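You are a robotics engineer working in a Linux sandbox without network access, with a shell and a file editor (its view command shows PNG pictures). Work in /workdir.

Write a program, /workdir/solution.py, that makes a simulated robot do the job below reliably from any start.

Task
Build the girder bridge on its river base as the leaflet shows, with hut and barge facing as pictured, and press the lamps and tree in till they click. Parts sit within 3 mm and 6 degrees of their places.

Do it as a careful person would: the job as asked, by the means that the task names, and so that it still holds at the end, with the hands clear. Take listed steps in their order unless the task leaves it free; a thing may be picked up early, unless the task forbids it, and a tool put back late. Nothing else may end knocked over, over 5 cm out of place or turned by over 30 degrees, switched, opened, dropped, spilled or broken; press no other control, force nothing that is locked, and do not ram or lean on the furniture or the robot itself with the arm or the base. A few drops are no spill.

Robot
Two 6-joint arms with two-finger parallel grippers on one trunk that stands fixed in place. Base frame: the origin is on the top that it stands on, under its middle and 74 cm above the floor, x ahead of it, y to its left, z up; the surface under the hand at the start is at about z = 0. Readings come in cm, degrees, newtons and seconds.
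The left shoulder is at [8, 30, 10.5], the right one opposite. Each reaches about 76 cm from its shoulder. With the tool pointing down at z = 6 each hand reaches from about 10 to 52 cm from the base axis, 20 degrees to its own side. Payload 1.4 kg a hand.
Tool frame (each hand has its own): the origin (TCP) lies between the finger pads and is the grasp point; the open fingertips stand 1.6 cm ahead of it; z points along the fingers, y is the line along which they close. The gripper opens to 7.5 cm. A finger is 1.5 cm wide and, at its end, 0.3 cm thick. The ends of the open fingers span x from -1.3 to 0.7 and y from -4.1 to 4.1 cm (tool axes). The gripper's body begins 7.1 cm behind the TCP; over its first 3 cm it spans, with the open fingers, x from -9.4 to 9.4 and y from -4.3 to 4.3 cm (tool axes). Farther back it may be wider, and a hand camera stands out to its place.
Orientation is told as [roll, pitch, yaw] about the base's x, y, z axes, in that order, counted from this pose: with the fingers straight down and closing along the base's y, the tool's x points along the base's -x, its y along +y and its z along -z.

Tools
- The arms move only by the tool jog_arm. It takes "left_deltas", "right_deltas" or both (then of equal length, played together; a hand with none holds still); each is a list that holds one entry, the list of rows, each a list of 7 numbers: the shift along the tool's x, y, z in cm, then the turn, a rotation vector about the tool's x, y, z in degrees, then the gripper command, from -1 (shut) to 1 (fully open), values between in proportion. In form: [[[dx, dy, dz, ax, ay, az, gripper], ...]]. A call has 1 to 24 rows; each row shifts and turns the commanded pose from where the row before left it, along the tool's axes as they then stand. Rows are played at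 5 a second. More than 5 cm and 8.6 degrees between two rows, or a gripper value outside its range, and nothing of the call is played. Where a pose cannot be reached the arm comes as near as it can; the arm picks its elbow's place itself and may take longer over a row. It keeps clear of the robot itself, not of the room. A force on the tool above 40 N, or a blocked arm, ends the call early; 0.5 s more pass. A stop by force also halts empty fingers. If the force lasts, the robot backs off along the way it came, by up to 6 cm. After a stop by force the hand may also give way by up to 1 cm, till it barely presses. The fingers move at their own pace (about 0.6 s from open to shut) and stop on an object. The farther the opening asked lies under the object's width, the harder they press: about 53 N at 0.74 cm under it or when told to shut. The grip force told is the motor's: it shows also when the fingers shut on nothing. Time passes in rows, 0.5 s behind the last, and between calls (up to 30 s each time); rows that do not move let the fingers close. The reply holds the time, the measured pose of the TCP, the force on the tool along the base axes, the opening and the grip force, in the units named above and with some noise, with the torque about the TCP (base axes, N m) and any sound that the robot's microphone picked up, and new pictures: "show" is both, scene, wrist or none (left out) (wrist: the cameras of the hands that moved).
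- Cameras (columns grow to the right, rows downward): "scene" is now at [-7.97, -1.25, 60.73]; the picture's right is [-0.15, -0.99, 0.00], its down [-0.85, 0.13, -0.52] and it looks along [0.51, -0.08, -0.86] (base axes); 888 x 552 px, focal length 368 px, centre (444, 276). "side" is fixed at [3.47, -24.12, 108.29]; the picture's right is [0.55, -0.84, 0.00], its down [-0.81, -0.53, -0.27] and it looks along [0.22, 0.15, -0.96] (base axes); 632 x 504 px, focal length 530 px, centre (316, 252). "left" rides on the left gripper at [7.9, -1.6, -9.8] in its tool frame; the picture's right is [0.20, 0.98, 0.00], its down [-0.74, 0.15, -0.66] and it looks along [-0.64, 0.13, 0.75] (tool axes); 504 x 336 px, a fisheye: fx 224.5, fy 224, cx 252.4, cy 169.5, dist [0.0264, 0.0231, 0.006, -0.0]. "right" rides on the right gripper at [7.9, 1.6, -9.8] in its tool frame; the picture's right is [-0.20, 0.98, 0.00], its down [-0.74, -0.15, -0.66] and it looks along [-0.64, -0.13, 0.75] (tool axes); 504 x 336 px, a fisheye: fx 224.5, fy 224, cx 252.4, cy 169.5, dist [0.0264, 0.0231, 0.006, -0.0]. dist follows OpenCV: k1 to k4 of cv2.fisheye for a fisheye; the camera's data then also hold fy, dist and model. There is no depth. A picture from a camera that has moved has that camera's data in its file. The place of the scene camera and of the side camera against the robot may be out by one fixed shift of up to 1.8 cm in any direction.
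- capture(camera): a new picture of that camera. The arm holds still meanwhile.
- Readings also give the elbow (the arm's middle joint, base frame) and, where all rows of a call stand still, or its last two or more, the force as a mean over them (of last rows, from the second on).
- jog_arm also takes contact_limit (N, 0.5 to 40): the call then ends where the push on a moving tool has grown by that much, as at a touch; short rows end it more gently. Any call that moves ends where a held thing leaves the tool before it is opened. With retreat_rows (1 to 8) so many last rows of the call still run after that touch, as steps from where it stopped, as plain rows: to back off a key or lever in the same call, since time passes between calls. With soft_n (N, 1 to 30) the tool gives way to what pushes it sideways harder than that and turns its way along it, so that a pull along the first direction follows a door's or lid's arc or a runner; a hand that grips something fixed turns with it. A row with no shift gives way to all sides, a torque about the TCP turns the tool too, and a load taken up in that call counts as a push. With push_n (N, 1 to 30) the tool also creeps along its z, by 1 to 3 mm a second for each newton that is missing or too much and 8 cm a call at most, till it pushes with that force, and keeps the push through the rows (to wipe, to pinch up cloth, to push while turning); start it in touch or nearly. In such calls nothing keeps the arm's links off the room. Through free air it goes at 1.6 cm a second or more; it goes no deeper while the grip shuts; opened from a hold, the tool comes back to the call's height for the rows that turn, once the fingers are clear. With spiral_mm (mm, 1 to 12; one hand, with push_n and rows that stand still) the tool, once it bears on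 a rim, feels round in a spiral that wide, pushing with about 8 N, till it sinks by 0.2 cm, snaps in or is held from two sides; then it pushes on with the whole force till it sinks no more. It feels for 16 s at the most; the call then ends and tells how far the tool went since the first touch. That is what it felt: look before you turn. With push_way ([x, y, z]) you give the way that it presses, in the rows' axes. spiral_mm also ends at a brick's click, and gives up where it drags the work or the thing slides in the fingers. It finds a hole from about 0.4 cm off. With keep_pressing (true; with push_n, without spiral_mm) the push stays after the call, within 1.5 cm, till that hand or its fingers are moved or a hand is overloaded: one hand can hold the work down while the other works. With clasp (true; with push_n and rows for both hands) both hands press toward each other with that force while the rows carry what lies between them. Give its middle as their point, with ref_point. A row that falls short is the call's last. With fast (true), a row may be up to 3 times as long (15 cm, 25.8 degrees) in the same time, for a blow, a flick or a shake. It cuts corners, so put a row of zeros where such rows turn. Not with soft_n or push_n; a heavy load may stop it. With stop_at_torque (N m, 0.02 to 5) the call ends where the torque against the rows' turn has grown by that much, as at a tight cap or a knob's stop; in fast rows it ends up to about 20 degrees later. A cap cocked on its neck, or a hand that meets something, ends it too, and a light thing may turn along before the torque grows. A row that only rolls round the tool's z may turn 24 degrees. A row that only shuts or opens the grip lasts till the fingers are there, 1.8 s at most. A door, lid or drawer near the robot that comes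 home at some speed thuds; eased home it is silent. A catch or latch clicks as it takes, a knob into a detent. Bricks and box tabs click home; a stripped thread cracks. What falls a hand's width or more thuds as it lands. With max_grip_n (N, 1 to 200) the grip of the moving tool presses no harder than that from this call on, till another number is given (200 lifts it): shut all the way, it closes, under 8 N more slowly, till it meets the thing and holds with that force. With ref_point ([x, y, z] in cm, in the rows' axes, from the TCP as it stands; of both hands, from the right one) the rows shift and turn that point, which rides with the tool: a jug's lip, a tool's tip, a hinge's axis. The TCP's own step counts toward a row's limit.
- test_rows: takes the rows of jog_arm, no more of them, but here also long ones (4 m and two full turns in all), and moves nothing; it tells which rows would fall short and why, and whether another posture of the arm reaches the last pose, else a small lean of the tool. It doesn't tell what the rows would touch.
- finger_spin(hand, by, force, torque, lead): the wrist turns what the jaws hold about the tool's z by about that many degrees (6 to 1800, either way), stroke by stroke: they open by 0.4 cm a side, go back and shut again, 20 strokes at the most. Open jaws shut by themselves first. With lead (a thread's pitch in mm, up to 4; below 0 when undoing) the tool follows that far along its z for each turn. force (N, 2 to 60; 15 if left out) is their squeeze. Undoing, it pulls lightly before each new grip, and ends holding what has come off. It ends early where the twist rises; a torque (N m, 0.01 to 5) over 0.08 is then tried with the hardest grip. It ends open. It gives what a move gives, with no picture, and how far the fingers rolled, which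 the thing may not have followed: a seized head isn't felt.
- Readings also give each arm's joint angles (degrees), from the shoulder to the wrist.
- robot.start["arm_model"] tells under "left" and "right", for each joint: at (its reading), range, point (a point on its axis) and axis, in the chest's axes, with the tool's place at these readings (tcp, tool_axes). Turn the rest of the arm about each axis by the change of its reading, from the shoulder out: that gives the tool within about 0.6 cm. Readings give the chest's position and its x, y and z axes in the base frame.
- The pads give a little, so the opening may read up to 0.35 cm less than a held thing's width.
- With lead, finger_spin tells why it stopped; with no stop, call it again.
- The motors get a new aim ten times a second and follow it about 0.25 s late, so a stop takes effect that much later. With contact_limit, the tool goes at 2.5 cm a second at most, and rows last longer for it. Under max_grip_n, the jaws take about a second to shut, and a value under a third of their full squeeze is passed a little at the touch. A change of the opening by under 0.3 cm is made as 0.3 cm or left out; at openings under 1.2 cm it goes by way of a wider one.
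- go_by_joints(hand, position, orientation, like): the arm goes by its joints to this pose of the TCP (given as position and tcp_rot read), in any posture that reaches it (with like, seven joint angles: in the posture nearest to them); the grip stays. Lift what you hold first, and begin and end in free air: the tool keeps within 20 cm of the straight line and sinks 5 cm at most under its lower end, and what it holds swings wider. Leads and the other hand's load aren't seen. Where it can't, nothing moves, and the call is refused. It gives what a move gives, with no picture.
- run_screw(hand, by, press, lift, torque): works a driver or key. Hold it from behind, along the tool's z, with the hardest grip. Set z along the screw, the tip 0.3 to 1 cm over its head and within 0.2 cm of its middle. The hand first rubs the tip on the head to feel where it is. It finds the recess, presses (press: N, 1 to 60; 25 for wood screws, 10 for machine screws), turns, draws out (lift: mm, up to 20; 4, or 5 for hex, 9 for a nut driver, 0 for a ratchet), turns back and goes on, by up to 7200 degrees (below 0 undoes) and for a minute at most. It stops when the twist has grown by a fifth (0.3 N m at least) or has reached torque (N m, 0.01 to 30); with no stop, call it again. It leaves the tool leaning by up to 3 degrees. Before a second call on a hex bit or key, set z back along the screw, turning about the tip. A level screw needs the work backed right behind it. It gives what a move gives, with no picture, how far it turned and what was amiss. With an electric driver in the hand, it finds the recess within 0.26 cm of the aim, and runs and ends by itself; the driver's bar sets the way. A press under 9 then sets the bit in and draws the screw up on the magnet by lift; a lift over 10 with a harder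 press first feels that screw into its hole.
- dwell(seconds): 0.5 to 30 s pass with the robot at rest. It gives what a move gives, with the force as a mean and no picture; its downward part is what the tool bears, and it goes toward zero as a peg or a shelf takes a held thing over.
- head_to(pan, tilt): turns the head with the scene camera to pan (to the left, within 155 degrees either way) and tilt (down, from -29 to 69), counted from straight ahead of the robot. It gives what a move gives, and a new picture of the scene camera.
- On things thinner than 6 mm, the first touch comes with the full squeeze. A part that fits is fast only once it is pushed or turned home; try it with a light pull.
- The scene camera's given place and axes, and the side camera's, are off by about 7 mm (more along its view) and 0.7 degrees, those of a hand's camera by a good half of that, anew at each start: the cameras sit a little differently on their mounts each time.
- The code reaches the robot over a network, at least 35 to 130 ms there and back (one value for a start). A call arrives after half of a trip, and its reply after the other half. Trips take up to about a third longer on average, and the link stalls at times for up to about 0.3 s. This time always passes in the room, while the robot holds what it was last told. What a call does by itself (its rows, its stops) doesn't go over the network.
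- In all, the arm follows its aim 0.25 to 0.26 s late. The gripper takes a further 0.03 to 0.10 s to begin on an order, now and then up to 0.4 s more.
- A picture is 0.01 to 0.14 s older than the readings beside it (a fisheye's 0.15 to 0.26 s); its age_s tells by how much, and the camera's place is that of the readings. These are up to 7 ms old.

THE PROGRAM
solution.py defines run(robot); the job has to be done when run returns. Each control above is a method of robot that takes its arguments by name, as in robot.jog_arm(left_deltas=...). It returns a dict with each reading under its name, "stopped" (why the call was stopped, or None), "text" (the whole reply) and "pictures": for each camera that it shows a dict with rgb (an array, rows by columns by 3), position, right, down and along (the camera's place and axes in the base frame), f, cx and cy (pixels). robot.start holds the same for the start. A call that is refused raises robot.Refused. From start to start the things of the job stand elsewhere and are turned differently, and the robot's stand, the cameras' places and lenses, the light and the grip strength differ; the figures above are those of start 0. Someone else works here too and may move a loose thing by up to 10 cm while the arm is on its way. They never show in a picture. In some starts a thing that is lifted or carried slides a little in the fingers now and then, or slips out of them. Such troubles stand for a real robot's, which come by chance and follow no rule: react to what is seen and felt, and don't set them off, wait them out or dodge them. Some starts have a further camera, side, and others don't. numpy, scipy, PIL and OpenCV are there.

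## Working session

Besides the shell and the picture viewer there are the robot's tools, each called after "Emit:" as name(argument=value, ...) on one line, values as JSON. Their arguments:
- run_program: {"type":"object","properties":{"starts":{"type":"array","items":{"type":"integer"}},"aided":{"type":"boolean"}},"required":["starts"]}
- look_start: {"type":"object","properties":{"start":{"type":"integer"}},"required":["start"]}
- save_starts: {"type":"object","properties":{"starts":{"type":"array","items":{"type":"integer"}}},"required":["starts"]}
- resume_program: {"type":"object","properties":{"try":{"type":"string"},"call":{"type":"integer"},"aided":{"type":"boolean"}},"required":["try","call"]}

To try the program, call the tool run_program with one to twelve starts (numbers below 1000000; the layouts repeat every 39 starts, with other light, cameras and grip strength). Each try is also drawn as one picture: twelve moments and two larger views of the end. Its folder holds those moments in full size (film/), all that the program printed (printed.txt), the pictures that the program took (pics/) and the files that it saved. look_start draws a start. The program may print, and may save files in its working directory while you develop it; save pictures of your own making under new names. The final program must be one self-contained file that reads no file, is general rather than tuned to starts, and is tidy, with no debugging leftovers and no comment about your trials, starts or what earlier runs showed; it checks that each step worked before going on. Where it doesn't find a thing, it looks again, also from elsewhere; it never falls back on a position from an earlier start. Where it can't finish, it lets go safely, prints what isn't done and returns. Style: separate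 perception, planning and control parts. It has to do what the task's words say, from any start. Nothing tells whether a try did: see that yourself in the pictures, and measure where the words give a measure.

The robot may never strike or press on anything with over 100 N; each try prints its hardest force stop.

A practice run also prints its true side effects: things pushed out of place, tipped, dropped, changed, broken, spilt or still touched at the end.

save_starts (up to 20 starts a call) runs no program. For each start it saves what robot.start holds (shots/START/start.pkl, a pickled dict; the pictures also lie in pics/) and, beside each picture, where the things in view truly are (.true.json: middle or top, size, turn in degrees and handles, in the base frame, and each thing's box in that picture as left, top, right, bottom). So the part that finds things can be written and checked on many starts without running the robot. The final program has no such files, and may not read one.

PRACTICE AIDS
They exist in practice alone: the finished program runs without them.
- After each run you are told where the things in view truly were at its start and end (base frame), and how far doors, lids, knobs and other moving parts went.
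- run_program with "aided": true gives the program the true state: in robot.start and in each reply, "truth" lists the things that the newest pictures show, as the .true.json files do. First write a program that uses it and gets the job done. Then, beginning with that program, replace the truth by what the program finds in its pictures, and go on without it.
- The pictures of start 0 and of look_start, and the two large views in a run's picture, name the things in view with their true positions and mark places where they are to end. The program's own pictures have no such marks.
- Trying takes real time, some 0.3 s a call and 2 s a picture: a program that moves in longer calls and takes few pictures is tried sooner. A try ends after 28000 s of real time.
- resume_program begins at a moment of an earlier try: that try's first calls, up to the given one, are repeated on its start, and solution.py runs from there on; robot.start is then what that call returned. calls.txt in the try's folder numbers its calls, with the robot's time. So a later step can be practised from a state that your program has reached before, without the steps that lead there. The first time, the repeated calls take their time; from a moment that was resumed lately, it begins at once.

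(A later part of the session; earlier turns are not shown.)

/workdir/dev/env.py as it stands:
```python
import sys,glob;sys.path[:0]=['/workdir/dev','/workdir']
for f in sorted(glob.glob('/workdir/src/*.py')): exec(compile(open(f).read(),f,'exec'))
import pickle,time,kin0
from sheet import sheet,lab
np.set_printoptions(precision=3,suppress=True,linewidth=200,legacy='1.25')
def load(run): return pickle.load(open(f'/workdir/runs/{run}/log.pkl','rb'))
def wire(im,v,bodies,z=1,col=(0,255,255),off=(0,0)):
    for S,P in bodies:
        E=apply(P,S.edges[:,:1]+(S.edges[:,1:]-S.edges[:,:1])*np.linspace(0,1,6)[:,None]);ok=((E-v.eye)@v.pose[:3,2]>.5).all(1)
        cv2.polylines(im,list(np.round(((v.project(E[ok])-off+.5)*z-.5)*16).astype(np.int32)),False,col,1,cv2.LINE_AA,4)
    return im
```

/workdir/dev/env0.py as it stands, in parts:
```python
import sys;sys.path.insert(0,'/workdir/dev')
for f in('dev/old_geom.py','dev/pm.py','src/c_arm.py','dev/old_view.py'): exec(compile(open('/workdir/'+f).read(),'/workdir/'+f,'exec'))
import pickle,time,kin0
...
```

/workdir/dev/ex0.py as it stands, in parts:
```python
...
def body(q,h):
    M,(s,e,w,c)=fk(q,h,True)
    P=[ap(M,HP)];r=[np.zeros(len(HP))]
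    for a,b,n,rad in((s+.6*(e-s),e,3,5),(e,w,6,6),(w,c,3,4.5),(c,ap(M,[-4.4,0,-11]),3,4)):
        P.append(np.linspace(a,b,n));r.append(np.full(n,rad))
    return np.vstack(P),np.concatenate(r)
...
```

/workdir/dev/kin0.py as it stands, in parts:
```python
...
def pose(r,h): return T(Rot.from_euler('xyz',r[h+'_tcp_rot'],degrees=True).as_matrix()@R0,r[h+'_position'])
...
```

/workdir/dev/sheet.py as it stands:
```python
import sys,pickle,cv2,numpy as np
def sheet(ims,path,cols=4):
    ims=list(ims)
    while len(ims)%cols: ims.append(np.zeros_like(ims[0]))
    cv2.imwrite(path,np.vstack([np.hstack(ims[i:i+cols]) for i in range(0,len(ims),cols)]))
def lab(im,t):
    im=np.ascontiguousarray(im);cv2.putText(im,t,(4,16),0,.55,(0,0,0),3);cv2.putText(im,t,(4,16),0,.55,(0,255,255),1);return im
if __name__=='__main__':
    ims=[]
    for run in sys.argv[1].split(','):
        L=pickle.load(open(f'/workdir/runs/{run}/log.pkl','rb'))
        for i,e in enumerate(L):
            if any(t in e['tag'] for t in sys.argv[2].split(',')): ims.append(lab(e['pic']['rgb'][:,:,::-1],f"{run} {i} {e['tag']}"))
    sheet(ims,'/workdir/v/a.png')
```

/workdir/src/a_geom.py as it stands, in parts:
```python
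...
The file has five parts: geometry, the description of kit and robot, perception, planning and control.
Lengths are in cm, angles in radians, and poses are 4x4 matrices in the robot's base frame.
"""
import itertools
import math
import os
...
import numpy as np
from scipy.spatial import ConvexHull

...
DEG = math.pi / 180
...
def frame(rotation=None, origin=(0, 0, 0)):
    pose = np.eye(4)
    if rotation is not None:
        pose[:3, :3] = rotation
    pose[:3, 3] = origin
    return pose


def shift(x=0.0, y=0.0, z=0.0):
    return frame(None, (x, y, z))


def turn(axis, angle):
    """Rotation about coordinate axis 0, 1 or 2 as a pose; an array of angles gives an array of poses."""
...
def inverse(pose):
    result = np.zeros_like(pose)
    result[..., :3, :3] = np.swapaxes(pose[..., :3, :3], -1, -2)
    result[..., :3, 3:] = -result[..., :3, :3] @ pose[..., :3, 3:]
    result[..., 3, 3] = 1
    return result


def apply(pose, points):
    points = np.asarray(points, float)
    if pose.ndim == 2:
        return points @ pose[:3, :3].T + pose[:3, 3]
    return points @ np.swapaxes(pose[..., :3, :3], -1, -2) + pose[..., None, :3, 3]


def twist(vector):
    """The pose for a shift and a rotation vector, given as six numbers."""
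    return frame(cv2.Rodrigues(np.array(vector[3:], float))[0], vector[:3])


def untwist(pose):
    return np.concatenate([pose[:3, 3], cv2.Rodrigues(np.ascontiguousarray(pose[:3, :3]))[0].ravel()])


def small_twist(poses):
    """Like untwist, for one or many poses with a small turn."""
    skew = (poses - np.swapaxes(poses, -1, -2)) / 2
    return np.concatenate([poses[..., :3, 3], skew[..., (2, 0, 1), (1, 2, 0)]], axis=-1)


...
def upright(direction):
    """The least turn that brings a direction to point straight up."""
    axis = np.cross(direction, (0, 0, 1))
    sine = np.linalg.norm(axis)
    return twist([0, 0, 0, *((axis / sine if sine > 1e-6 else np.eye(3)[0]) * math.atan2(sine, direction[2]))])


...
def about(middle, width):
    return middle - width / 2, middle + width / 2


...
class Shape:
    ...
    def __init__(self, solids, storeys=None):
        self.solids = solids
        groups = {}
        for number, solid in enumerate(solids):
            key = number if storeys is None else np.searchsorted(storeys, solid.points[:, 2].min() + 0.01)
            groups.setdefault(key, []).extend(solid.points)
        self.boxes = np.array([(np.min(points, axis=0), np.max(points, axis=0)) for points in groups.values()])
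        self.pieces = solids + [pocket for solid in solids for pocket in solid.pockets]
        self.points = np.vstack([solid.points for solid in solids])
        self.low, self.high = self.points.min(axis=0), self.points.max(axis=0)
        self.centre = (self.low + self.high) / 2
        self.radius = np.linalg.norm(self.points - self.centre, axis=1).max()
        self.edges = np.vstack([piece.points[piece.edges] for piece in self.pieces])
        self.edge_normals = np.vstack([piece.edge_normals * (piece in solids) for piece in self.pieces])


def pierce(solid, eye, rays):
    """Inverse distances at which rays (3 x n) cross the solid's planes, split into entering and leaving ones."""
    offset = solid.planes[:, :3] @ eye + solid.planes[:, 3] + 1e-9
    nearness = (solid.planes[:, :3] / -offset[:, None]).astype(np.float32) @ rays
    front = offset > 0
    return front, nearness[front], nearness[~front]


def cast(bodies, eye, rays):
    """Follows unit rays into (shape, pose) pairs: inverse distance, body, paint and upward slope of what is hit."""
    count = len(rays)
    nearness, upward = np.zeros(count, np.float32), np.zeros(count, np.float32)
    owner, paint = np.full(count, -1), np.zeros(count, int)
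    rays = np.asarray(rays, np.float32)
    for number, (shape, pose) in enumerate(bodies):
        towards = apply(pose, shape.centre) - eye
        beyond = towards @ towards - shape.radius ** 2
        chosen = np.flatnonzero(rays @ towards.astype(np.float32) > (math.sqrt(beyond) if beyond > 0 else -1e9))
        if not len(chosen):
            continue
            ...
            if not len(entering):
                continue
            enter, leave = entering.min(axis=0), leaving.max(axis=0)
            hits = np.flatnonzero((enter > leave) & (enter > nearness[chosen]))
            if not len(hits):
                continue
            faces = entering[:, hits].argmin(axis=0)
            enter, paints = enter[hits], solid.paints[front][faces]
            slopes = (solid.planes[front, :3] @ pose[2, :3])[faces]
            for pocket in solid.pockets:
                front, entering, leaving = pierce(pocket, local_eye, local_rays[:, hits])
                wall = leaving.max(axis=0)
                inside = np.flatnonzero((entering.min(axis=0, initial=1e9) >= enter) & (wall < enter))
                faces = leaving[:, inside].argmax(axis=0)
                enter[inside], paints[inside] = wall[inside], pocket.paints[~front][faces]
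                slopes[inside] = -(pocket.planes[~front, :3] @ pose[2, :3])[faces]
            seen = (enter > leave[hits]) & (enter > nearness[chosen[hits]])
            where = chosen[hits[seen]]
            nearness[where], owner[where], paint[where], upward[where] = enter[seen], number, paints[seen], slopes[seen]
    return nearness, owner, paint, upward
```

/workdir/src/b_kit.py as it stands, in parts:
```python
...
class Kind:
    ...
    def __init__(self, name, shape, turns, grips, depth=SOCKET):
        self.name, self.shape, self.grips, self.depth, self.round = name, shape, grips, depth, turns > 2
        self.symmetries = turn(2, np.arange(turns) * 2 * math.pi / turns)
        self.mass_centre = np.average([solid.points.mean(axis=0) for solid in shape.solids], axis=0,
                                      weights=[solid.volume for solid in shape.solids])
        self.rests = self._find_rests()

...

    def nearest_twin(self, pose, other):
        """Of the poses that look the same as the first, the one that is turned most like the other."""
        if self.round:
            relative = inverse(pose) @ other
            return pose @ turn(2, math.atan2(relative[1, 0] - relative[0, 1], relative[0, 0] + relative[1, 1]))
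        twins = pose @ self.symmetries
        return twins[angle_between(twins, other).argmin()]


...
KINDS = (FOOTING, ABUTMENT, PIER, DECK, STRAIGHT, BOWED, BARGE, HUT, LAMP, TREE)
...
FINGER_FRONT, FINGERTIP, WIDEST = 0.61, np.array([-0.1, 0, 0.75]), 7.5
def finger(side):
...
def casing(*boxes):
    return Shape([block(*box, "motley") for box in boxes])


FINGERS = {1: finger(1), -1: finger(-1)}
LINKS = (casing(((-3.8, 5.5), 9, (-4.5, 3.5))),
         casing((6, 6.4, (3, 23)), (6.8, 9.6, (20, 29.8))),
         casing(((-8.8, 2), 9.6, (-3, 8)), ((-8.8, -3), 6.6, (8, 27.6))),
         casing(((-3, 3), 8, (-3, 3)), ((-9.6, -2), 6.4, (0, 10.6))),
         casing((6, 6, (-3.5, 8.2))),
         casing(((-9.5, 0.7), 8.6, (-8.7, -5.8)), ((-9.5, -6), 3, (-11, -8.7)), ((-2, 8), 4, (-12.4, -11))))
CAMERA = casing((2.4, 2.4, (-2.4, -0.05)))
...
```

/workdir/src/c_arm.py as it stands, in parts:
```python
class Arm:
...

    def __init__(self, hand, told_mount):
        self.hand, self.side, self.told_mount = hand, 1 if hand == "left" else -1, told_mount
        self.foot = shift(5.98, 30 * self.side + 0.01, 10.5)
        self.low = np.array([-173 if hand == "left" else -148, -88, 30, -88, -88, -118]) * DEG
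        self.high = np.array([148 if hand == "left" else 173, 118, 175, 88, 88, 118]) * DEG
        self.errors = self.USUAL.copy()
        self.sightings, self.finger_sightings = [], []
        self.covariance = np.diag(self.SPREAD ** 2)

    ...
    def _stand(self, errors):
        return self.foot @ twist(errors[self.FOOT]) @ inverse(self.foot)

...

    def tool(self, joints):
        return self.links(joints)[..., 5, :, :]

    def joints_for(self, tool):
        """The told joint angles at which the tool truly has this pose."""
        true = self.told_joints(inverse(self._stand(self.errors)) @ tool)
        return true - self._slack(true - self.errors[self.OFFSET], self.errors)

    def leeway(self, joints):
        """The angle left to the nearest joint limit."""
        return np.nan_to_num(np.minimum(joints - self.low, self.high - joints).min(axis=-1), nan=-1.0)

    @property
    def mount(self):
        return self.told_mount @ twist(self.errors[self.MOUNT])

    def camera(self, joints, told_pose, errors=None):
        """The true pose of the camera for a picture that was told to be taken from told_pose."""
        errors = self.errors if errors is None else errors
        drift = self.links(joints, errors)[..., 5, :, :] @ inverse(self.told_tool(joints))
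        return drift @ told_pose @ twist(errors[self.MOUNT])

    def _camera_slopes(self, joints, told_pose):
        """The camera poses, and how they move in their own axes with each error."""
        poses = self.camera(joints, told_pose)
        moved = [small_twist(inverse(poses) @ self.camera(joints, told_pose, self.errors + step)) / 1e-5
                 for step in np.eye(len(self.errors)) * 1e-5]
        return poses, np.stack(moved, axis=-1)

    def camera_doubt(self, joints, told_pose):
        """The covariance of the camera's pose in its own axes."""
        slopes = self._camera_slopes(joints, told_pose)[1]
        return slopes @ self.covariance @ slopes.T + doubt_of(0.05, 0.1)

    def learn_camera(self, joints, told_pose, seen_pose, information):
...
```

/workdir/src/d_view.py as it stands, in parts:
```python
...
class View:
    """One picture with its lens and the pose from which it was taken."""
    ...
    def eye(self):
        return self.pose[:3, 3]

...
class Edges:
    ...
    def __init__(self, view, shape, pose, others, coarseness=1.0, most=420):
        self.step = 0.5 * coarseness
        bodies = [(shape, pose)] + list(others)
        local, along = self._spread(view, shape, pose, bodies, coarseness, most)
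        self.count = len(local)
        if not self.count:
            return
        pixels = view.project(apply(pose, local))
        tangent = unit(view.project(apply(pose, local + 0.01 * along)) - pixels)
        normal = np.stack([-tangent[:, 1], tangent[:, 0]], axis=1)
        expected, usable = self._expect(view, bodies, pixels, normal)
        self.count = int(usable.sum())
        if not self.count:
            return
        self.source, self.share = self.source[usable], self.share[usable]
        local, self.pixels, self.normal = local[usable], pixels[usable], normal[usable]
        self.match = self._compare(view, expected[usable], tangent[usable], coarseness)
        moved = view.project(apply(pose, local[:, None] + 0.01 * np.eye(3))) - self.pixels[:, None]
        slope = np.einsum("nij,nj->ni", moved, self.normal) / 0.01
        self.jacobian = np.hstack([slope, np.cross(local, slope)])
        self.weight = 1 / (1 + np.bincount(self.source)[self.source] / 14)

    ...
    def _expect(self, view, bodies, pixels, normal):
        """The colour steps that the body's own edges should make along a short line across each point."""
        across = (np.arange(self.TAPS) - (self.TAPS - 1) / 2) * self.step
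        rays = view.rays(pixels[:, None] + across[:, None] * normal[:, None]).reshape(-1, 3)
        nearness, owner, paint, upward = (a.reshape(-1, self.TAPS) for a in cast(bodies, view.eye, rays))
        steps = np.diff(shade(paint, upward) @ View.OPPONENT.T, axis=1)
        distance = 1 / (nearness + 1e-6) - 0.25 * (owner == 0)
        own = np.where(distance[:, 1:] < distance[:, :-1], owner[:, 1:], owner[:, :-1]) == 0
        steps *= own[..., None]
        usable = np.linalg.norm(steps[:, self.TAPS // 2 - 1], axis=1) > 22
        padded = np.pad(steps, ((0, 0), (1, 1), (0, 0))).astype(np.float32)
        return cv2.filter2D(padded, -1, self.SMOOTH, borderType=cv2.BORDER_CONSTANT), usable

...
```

```bash
cd /workdir; python - <<'E'
import re
def sub(path,a,b,n=1):
    s=open(path).read(); assert s.count(a)>=1,(path,a); open(path,'w').write(s.replace(a,b) if n==0 else s.replace(a,b,n))
A='src/a_geom.py';B='src/b_kit.py';C='src/c_arm.py';D='src/d_view.py'
sub(A,"""Lengths are in cm, angles in radians, and poses are 4x4 matrices in the robot's base frame.
""","""Lengths are in cm and angles in radians. Poses are 4x4 matrices in the kit's frame, except for "told" poses,
which are the robot's own readings in its base frame.
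""")
sub(A,"import itertools\n","import functools\nimport itertools\n")
sub(A,"from scipy.spatial import ConvexHull","from scipy.sparse.csgraph import dijkstra\nfrom scipy.spatial import ConvexHull")
sub(A,"""for piece in self.pieces])


def pierce""","""for piece in self.pieces])

    def bodies(self, pose):
        return [(self, pose)]


class Group:
    \"\"\"Several (shape, pose) pairs that are fitted to a picture as one body.\"\"\"

    def __init__(self, members):
        self.members = members
        self.edges = np.vstack([apply(pose, shape.edges) for shape, pose in members])
        self.edge_normals = np.vstack([shape.edge_normals @ pose[:3, :3].T for shape, pose in members])

    def bodies(self, pose):
        return [(shape, pose @ place) for shape, place in self.members]


def pierce""")
sub(A,"body, paint and upward slope of what is hit","body, paint and normal of what is hit")
sub(A,"nearness, upward = np.zeros(count, np.float32), np.zeros(count, np.float32)","nearness, normal = np.zeros(count, np.float32), np.zeros((count, 3), np.float32)")
sub(A,"slopes = (solid.planes[front, :3] @ pose[2, :3])[faces]","normals = (solid.planes[front, :3] @ pose[:3, :3].T)[faces]")
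sub(A,"slopes[inside] = -(pocket.planes[~front, :3] @ pose[2, :3])[faces]","normals[inside] = -(pocket.planes[~front, :3] @ pose[:3, :3].T)[faces]")
sub(A,"""            nearness[where], owner[where], paint[where], upward[where] = enter[seen], number, paints[seen], slopes[seen]
    return nearness, owner, paint, upward""","""            nearness[where], owner[where] = enter[seen], number
            paint[where], normal[where] = paints[seen], normals[seen]
    return nearness, owner, paint, normal""")
sub(D,"bodies = [(shape, pose)] + list(others)","bodies = shape.bodies(pose) + others\n        self.members = len(bodies) - len(others)")
sub(D,"""        nearness, owner, paint, upward = (a.reshape(-1, self.TAPS) for a in cast(bodies, view.eye, rays))
""","""        nearness, owner, paint, facing = cast(bodies, view.eye, rays)
        nearness, owner, paint, upward = (a.reshape(-1, self.TAPS) for a in (nearness, owner, paint, facing[:, 2]))
        own = (owner >= 0) & (owner < self.members)
""")
sub(D,"""        distance = 1 / (nearness + 1e-6) - 0.25 * (owner == 0)
        own = np.where(distance[:, 1:] < distance[:, :-1], owner[:, 1:], owner[:, :-1]) == 0
        steps *= own[..., None]
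""","""        distance = 1 / (nearness + 1e-6) - 0.25 * own
        steps *= np.where(distance[:, 1:] < distance[:, :-1], own[:, 1:], own[:, :-1])[..., None]
""")
# kit
s=open(B).read()
a=s.index("        self.mass_centre = np.average");b=s.index("    def nearest_twin")
s=s[:a]+'''        middles = [(solid.points.min(axis=0) + solid.points.max(axis=0)) / 2 for solid in shape.solids]
        self.mass_centre = np.average(middles, axis=0, weights=[solid.volume for solid in shape.solids])
        self.rests = self._find_rests()

    def _find_rests(self):
        """The poses in which it can lie on level ground, upright first, with its mass centre over the origin."""
        points, ups = self.shape.points, [np.array([0.0, 0.0, 1.0])]
        planes = ConvexHull(points).equations
        heights = -(planes[:, :3] @ self.mass_centre + planes[:, 3])
        for plane, height in sorted(zip(planes, heights), key=lambda pair: pair[1]):
            cosines = planes[:, :3] @ plane[:3]
            others = np.abs(cosines) < 0.9999
            footing = np.min((heights - height * cosines)[others] / np.sqrt(1 - cosines[others] ** 2))
            known = max((self.symmetries[:, :3, :3] @ up @ -plane[:3]).max() for up in ups) > 0.98
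            if footing > 0.1 * height and not known:
                ups.append(-plane[:3])
        turned = [upright(up) @ shift(*-self.mass_centre) for up in ups]
        return [self.levelled(shift(z=-apply(pose, points)[:, 2].min()) @ pose) for pose in turned]

    def levelled(self, pose):
        """The same pose, but a round part that lies is spun about its axis until its y is level."""
        lying = self.round and pose[2, 2] < 0.9
        return pose @ turn(2, math.atan2(pose[2, 1], pose[2, 0])) if lying else pose

'''+s[b:]
a=s.index("         casing(((-9.5, 0.7), 8.6")
s=s[:a]+'''         casing(((-9.5, 0.7), 8.6, (-8.7, -6.9)), ((-9.5, -6), 3, (-11, -8.7)), ((-2, 8), 4, (-12.4, -11))))
CAMERA = casing((2.4, 2.4, (-2.4, -0.05)))
ARM_SHAPES = (*LINKS, CAMERA, *FINGERS)
STAND = [(casing((10.6, 10.6, (-5, 2)), (7.6, 8, (2, 11)),
                 *(((2.3, 9.7), about(y, 20), (-5, 0.5)) for y in (-30, 30)),
                 *(((2.2, 9.8), about(y, 7.6), (0, 6)) for y in (-30, 30))), np.eye(4)),
         (casing((4.5, 4.5, (0, 44))), shift(z=10) @ turn(1, -14 * DEG))]
'''
s=s.replace("FINGERS = {1: finger(1), -1: finger(-1)}","FINGERS = (finger(1), finger(-1))")
open(B,'w').write(s)
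# arm
sub(C,"""    def __init__(self, hand, told_mount):
        self.hand, self.side, self.told_mount = hand, 1 if hand == "left" else -1, told_mount
""","""    def __init__(self, hand, told_mount):
        self.hand, self.side, self.told_mount = hand, 1 if hand == "left" else -1, told_mount
        self.stand = np.eye(4)
        self.joints, self.gap, self.load, self.hold = np.zeros(6), WIDEST, None, np.eye(4)
""")
sub(C,"return self.foot @ twist(errors[self.FOOT])","return self.stand @ self.foot @ twist(errors[self.FOOT])")
sub(C,"""    def tool(self, joints):
        return self.links(joints)[..., 5, :, :]
""","""    @property
    def tool(self):
        return self.links(self.joints)[5]

    def frames(self, joints, gap):
        \"\"\"The poses of the links, the camera, the two fingers and the load for many sets of joint angles.\"\"\"
        links = self.links(joints)
        riders = links[:, 5:] @ np.array([self.mount, np.eye(4), np.eye(4), self.hold])
        riders[:, 1:3, :3, 3] += riders[:, 1:3, :3, 1] * np.reshape(gap, (-1, 1, 1)) * [[0.5], [-0.5]]
        return np.concatenate([links, riders], axis=1)

    def bodies(self, joints=None, gap=None):
        joints, gap = (self.joints, self.gap) if joints is None else (joints, gap)
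        return list(zip(ARM_SHAPES, self.frames(joints[None], gap)[0]))
""")
E
cat > dev/ed.py <<'E'
def sub(path,a,b,n=1):
    path='/workdir/src/'+[f for f in __import__('os').listdir('/workdir/src') if f.startswith(path)][0] if '/' not in path else path
    s=open(path).read(); assert s.count(a)>=1,(path,a); assert n==0 or s.count(a)==1,('many',path,a); open(path,'w').write(s.replace(a,b))
def between(path,a,b,new):
    path='/workdir/src/'+[f for f in __import__('os').listdir('/workdir/src') if f.startswith(path)][0] if '/' not in path else path
    s=open(path).read(); i=s.index(a); j=s.index(b,i+1) if b else len(s); open(path,'w').write(s[:i]+new+s[j:])
E
cat > dev/t20.py <<'E'
from env import *
for k in KINDS: print(k.name,k.mass_centre,[ (r[2,:3].round(2).tolist()) for r in k.rests])
kits=pickle.load(open('kits.pkl','rb'));print(type(kits),kits[0])
E
cd dev; python t20.py
```

```text
footing [0.  0.  1.3] [[0.0, 0.0, 1.0], [0.0, 0.0, -1.0], [-1.0, 0.0, 0.0], [0.0, 1.0, 0.0]]
abutment [-0.078  0.     3.839] [[0.0, 0.0, 1.0], [1.0, 0.0, 0.0], [-1.0, 0.0, 0.0], [0.0, 1.0, 0.0], [0.0, -1.0, 0.0], [0.0, 0.0, -1.0]]
pier [0.    0.    2.727] [[0.0, 0.0, 1.0], [-0.99, 0.0, 0.12], [0.0, 1.0, 0.09], [0.0, 0.32, -0.95]]
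deck [-0.     0.     0.524] [[0.0, 0.0, 1.0], [0.0, 0.0, -1.0], [0.0, -1.0, 0.0]]
straight girder [0.    0.    1.728] [[0.0, 0.0, 1.0], [0.0, 1.0, 0.0], [0.0, 0.0, -1.0]]
bowed girder [0.    0.    2.305] [[0.0, 0.0, 1.0], [0.0, -1.0, 0.0]]
barge [-0.027  0.     1.129] [[0.0, 0.0, 1.0], [0.0, -1.0, 0.0], [0.0, 1.0, 0.0], [-0.26, 0.0, -0.97], [1.0, 0.0, 0.0]]
hut [-0.003 -0.013  1.944] [[0.0, 0.0, 1.0], [0.0, 1.0, 0.05], [0.0, -1.0, 0.05], [1.0, 0.0, 0.05], [-1.0, 0.0, 0.05], [0.0, 0.6, -0.8], [0.0, -0.6, -0.8]]
lamp [0.    0.    2.138] [[0.0, 0.0, 1.0], [1.0, -0.0, -0.04]]
tree [0.    0.    4.569] [[0.0, 0.0, 1.0], [0.97, 0.0, -0.23]]
<class 'dict'> {'K': array([[ 1. ,  0. ,  0. , 42.2],
       [ 0. ,  1. ,  0. , -5. ],
       [ 0. ,  0. ,  1. ,  0. ],
       [ 0. ,  0. ,  0. ,  1. ]]), 'scene': array([[ -0.155,  -0.843,   0.516, -49.348],
       [ -0.988,   0.13 ,  -0.085,   3.126],
       [  0.005,  -0.523,  -0.852,  58.384],
       [  0.   ,   0.   ,   0.   ,   1.   ]]), 'sceneq': 0.42175839301600865, 'side': array([[  0.546,  -0.808,   0.219, -38.146],
       [ -0.837,  -0.526,   0.149, -19.425],
       [ -0.005,  -0.265,  -0.964, 106.892],
       [  0.   ,   0.   ,   0.   ,   1.   ]]), 'sideq': 0.42092209500361094}
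```

```bash
cd /workdir; cat > dev/t21.py <<'E'
from env import *
kits=pickle.load(open('kits.pkl','rb'));ims=[]
for s in (0,3,7):
  d=pickle.load(open(f'/workdir/shots/{s}/start.pkl','rb'))
  for cam in ('scene','side'):
    if cam not in d['pictures']: continue
    v=View(d['pictures'][cam]);v.pose=kits[s][cam];S=inverse(kits[s]['K'])
    im=np.ascontiguousarray(v.rgb[:,:,::-1]);wire(im,v,[(sh,S@p) for sh,p in STAND])
    im=cv2.copyMakeBorder(im,0,552-im.shape[0],0,888-im.shape[1],cv2.BORDER_CONSTANT);ims.append(im)
sheet(ims[:4],'/workdir/v/a.png',2)
E
cd dev; python t21.py
```

```text
(no output)
```

View /workdir/v/a.png

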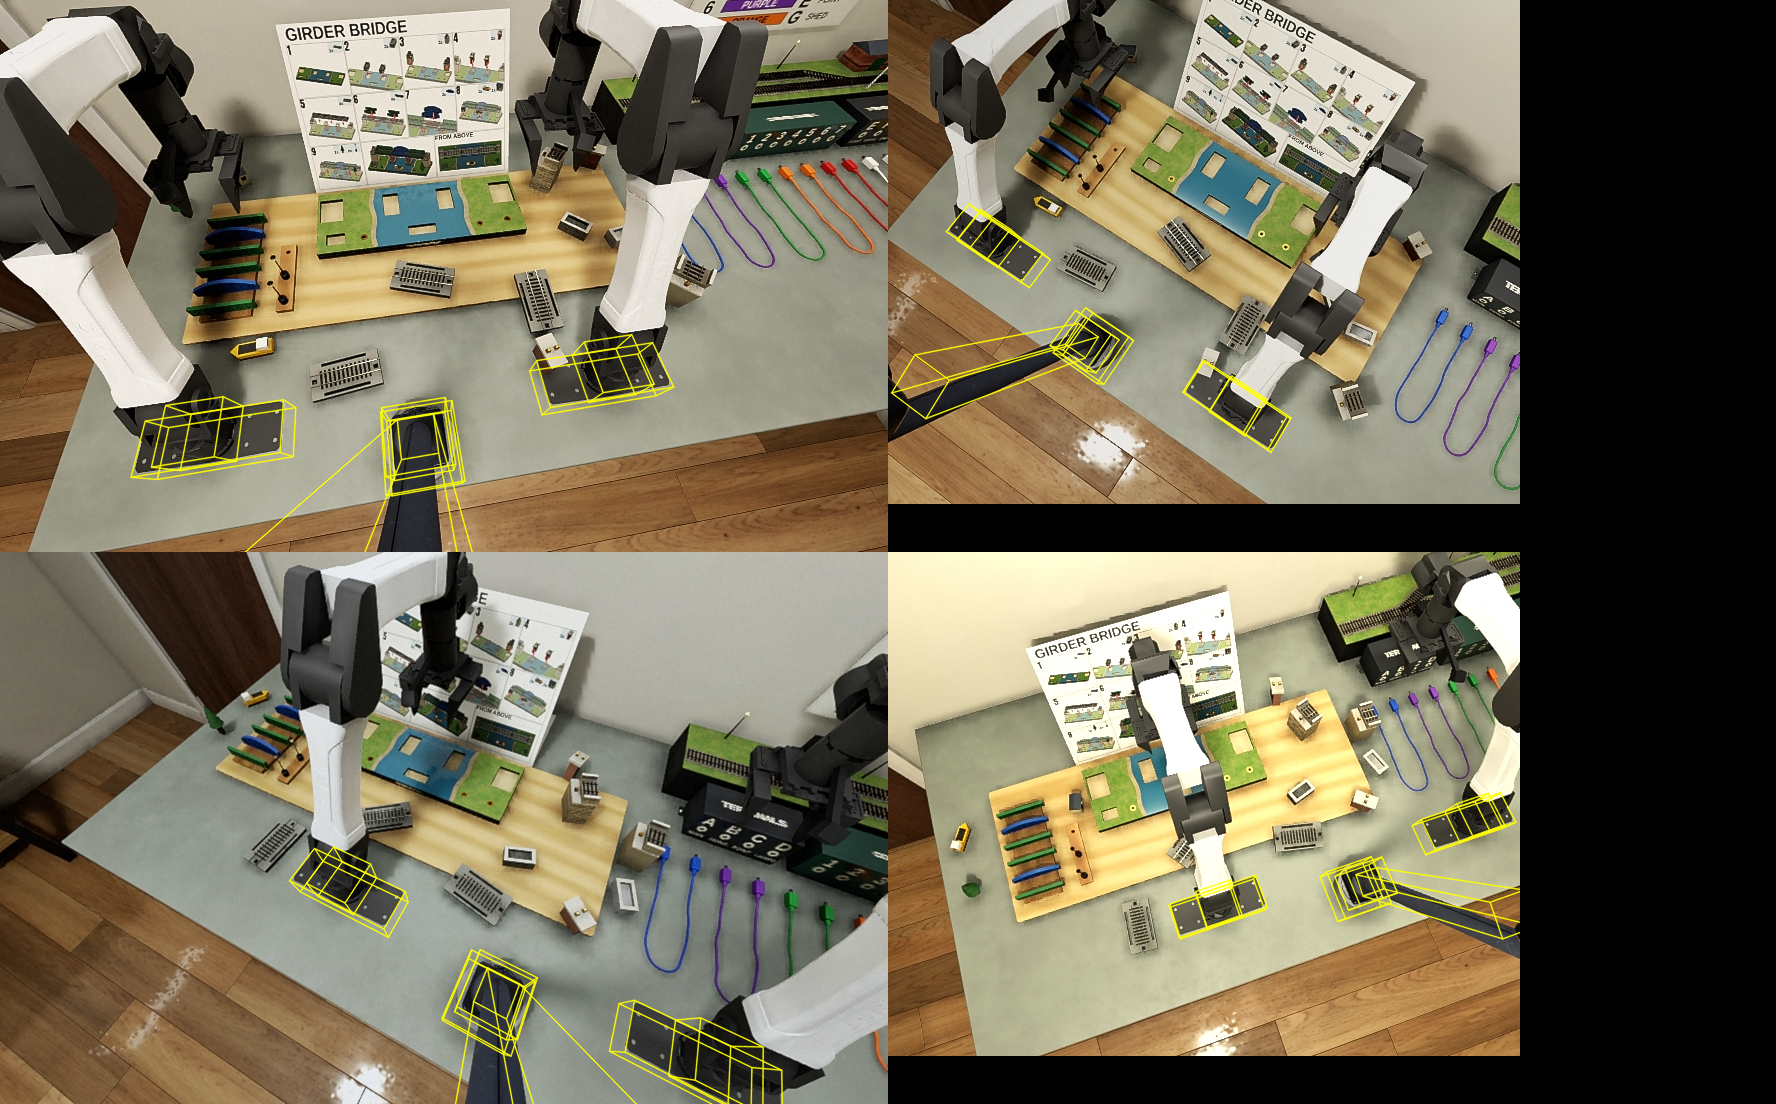

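```bash
cd /workdir/dev; cat > t22.py <<'E'
from env import *
L=load('005_start4')
M=np.array([inverse(kin0.pose(e['r'],e['cam']))@View(e['pic']).pose for e in L if e['cam']!='scene' and e['tag']!='early'])
d=small_twist(inverse(M[0])@M);print(d.std(0)/[1,1,1,DEG,DEG,DEG],np.abs(d-d.mean(0)).max(0)/[1,1,1,DEG,DEG,DEG]))
print({k:v for k,v in L[5]['pic'].items() if k!='rgb'});print(L[5]['r'])
for h in HANDS:
  M=[]
  for s in range(40):
    r=pickle.load(open(f'/workdir/shots/{s}/start.pkl','rb'));M.append(inverse(kin0.pose(r,h))@View(r['pictures'][h]).pose)
  M=np.array(M);d=small_twist(inverse(M[0])@M);print(d.std(0)/[1,1,1,DEG,DEG,DEG],untwist(M[0]@twist(d.mean(0))))
E
python t22.py
```

```text
  File "/workdir/dev/t22.py", line 4
    d=small_twist(inverse(M[0])@M);print(d.std(0)/[1,1,1,DEG,DEG,DEG],np.abs(d-d.mean(0)).max(0)/[1,1,1,DEG,DEG,DEG]))
                                                                                                                     ^
SyntaxError: unmatched ')'
```

```bash
cd /workdir/dev; sed -i '4s/DEG\]))$/DEG])/' t22.py; python t22.py
```

```text
[0.028 0.017 0.02  0.042 0.042 0.035] [0.109 0.041 0.053 0.116 0.13  0.125]
{'position': array([ 33.77, -12.17,  23.42]), 'right': array([-0.829,  0.368, -0.422]), 'down': array([0.001, 0.755, 0.655]), 'along': array([ 0.56 ,  0.542, -0.626]), 'f': 224.5, 'cx': 252.4, 'cy': 169.5, 'fy': 224.0, 'dist': array([ 0.026,  0.023,  0.006, -0.   ]), 'model': 'fisheye', 'age_s': 0.198}
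{'stopped': None, 'text': 'time_s: 19.2\nleft_position: [13.86, 59.53, 29.13]\nleft_tcp_rot: [-0.1, -39.9, 75.1]\nleft_ft_force: [-0.2, -0.4, -1.2]\nleft_mean force: [-0.4, 0.06, -0.65]\nleft_moment: [0.01, -0.03, -0.02]\nleft_finger_gap: 7.49\nleft_gripper_force: 0.0\nleft_joint angles: [-75.2, -10.0, 0.0, 80.3, 69.7, 89.9, 0.0]\nleft_elbow: [5.3, 27.48, 36.49]\nright_position: [40.86, -5.54, 15.34]\nright_tcp_rot: [-25.5, 0.2, 79.0]\nright_ft_force: [-0.9, -2.3, -0.5]\nright_mean force: [-1.39, -1.83, -0.79]\nright_moment: [0.04, 0.02, 0.0]\nright_finger_gap: 7.49\nright_gripper_force: 0.0\nright_joint angles: [46.5, 29.3, 0.0, 65.4, 71.1, 111.4, -35.2]\nright_elbow: [16.29, -19.19, 33.5]\nchest position: [-0.0, 0.01, 10.51]\nchest axes: [[1.0, 0.0, 0.0], [0.0, 1.0, 0.0], [0.0, 0.0, 1.0]]\nhead pan, tilt: [-17.1, 56.4]', 'time_s': 19.2, 'left_position': [13.86, 59.53, 29.13], 'left_tcp_rot': [-0.1, -39.9, 75.1], 'left_ft_force': [-0.2, -0.4, -1.2], 'left_mean force': [-0.4, 0.06, -0.65], 'left_moment': [0.01, -0.03, -0.02], 'left_finger_gap': 7.49, 'left_gripper_force': 0.0, 'left_joint angles': [-75.2, -10.0, 0.0, 80.3, 69.7, 89.9, 0.0], 'left_elbow': [5.3, 27.48, 36.49], 'right_position': [40.86, -5.54, 15.34], 'right_tcp_rot': [-25.5, 0.2, 79.0], 'right_ft_force': [-0.9, -2.3, -0.5], 'right_mean force': [-1.39, -1.83, -0.79], 'right_moment': [0.04, 0.02, 0.0], 'right_finger_gap': 7.49, 'right_gripper_force': 0.0, 'right_joint angles': [46.5, 29.3, 0.0, 65.4, 71.1, 111.4, -35.2], 'right_elbow': [16.29, -19.19, 33.5], 'chest position': [-0.0, 0.01, 10.51], 'chest axes': [[1.0, 0.0, 0.0], [0.0, 1.0, 0.0], [0.0, 0.0, 1.0]], 'head pan, tilt': [-17.1, 56.4]}
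[0.045 0.03  0.149 0.065 0.055 0.069] [ 7.864 -1.629 -9.799 -0.599 -0.488  1.304]
[0.033 0.03  0.021 0.059 0.072 0.073] [ 7.875  1.64  -9.734 -0.515 -0.633  1.69 ]
```

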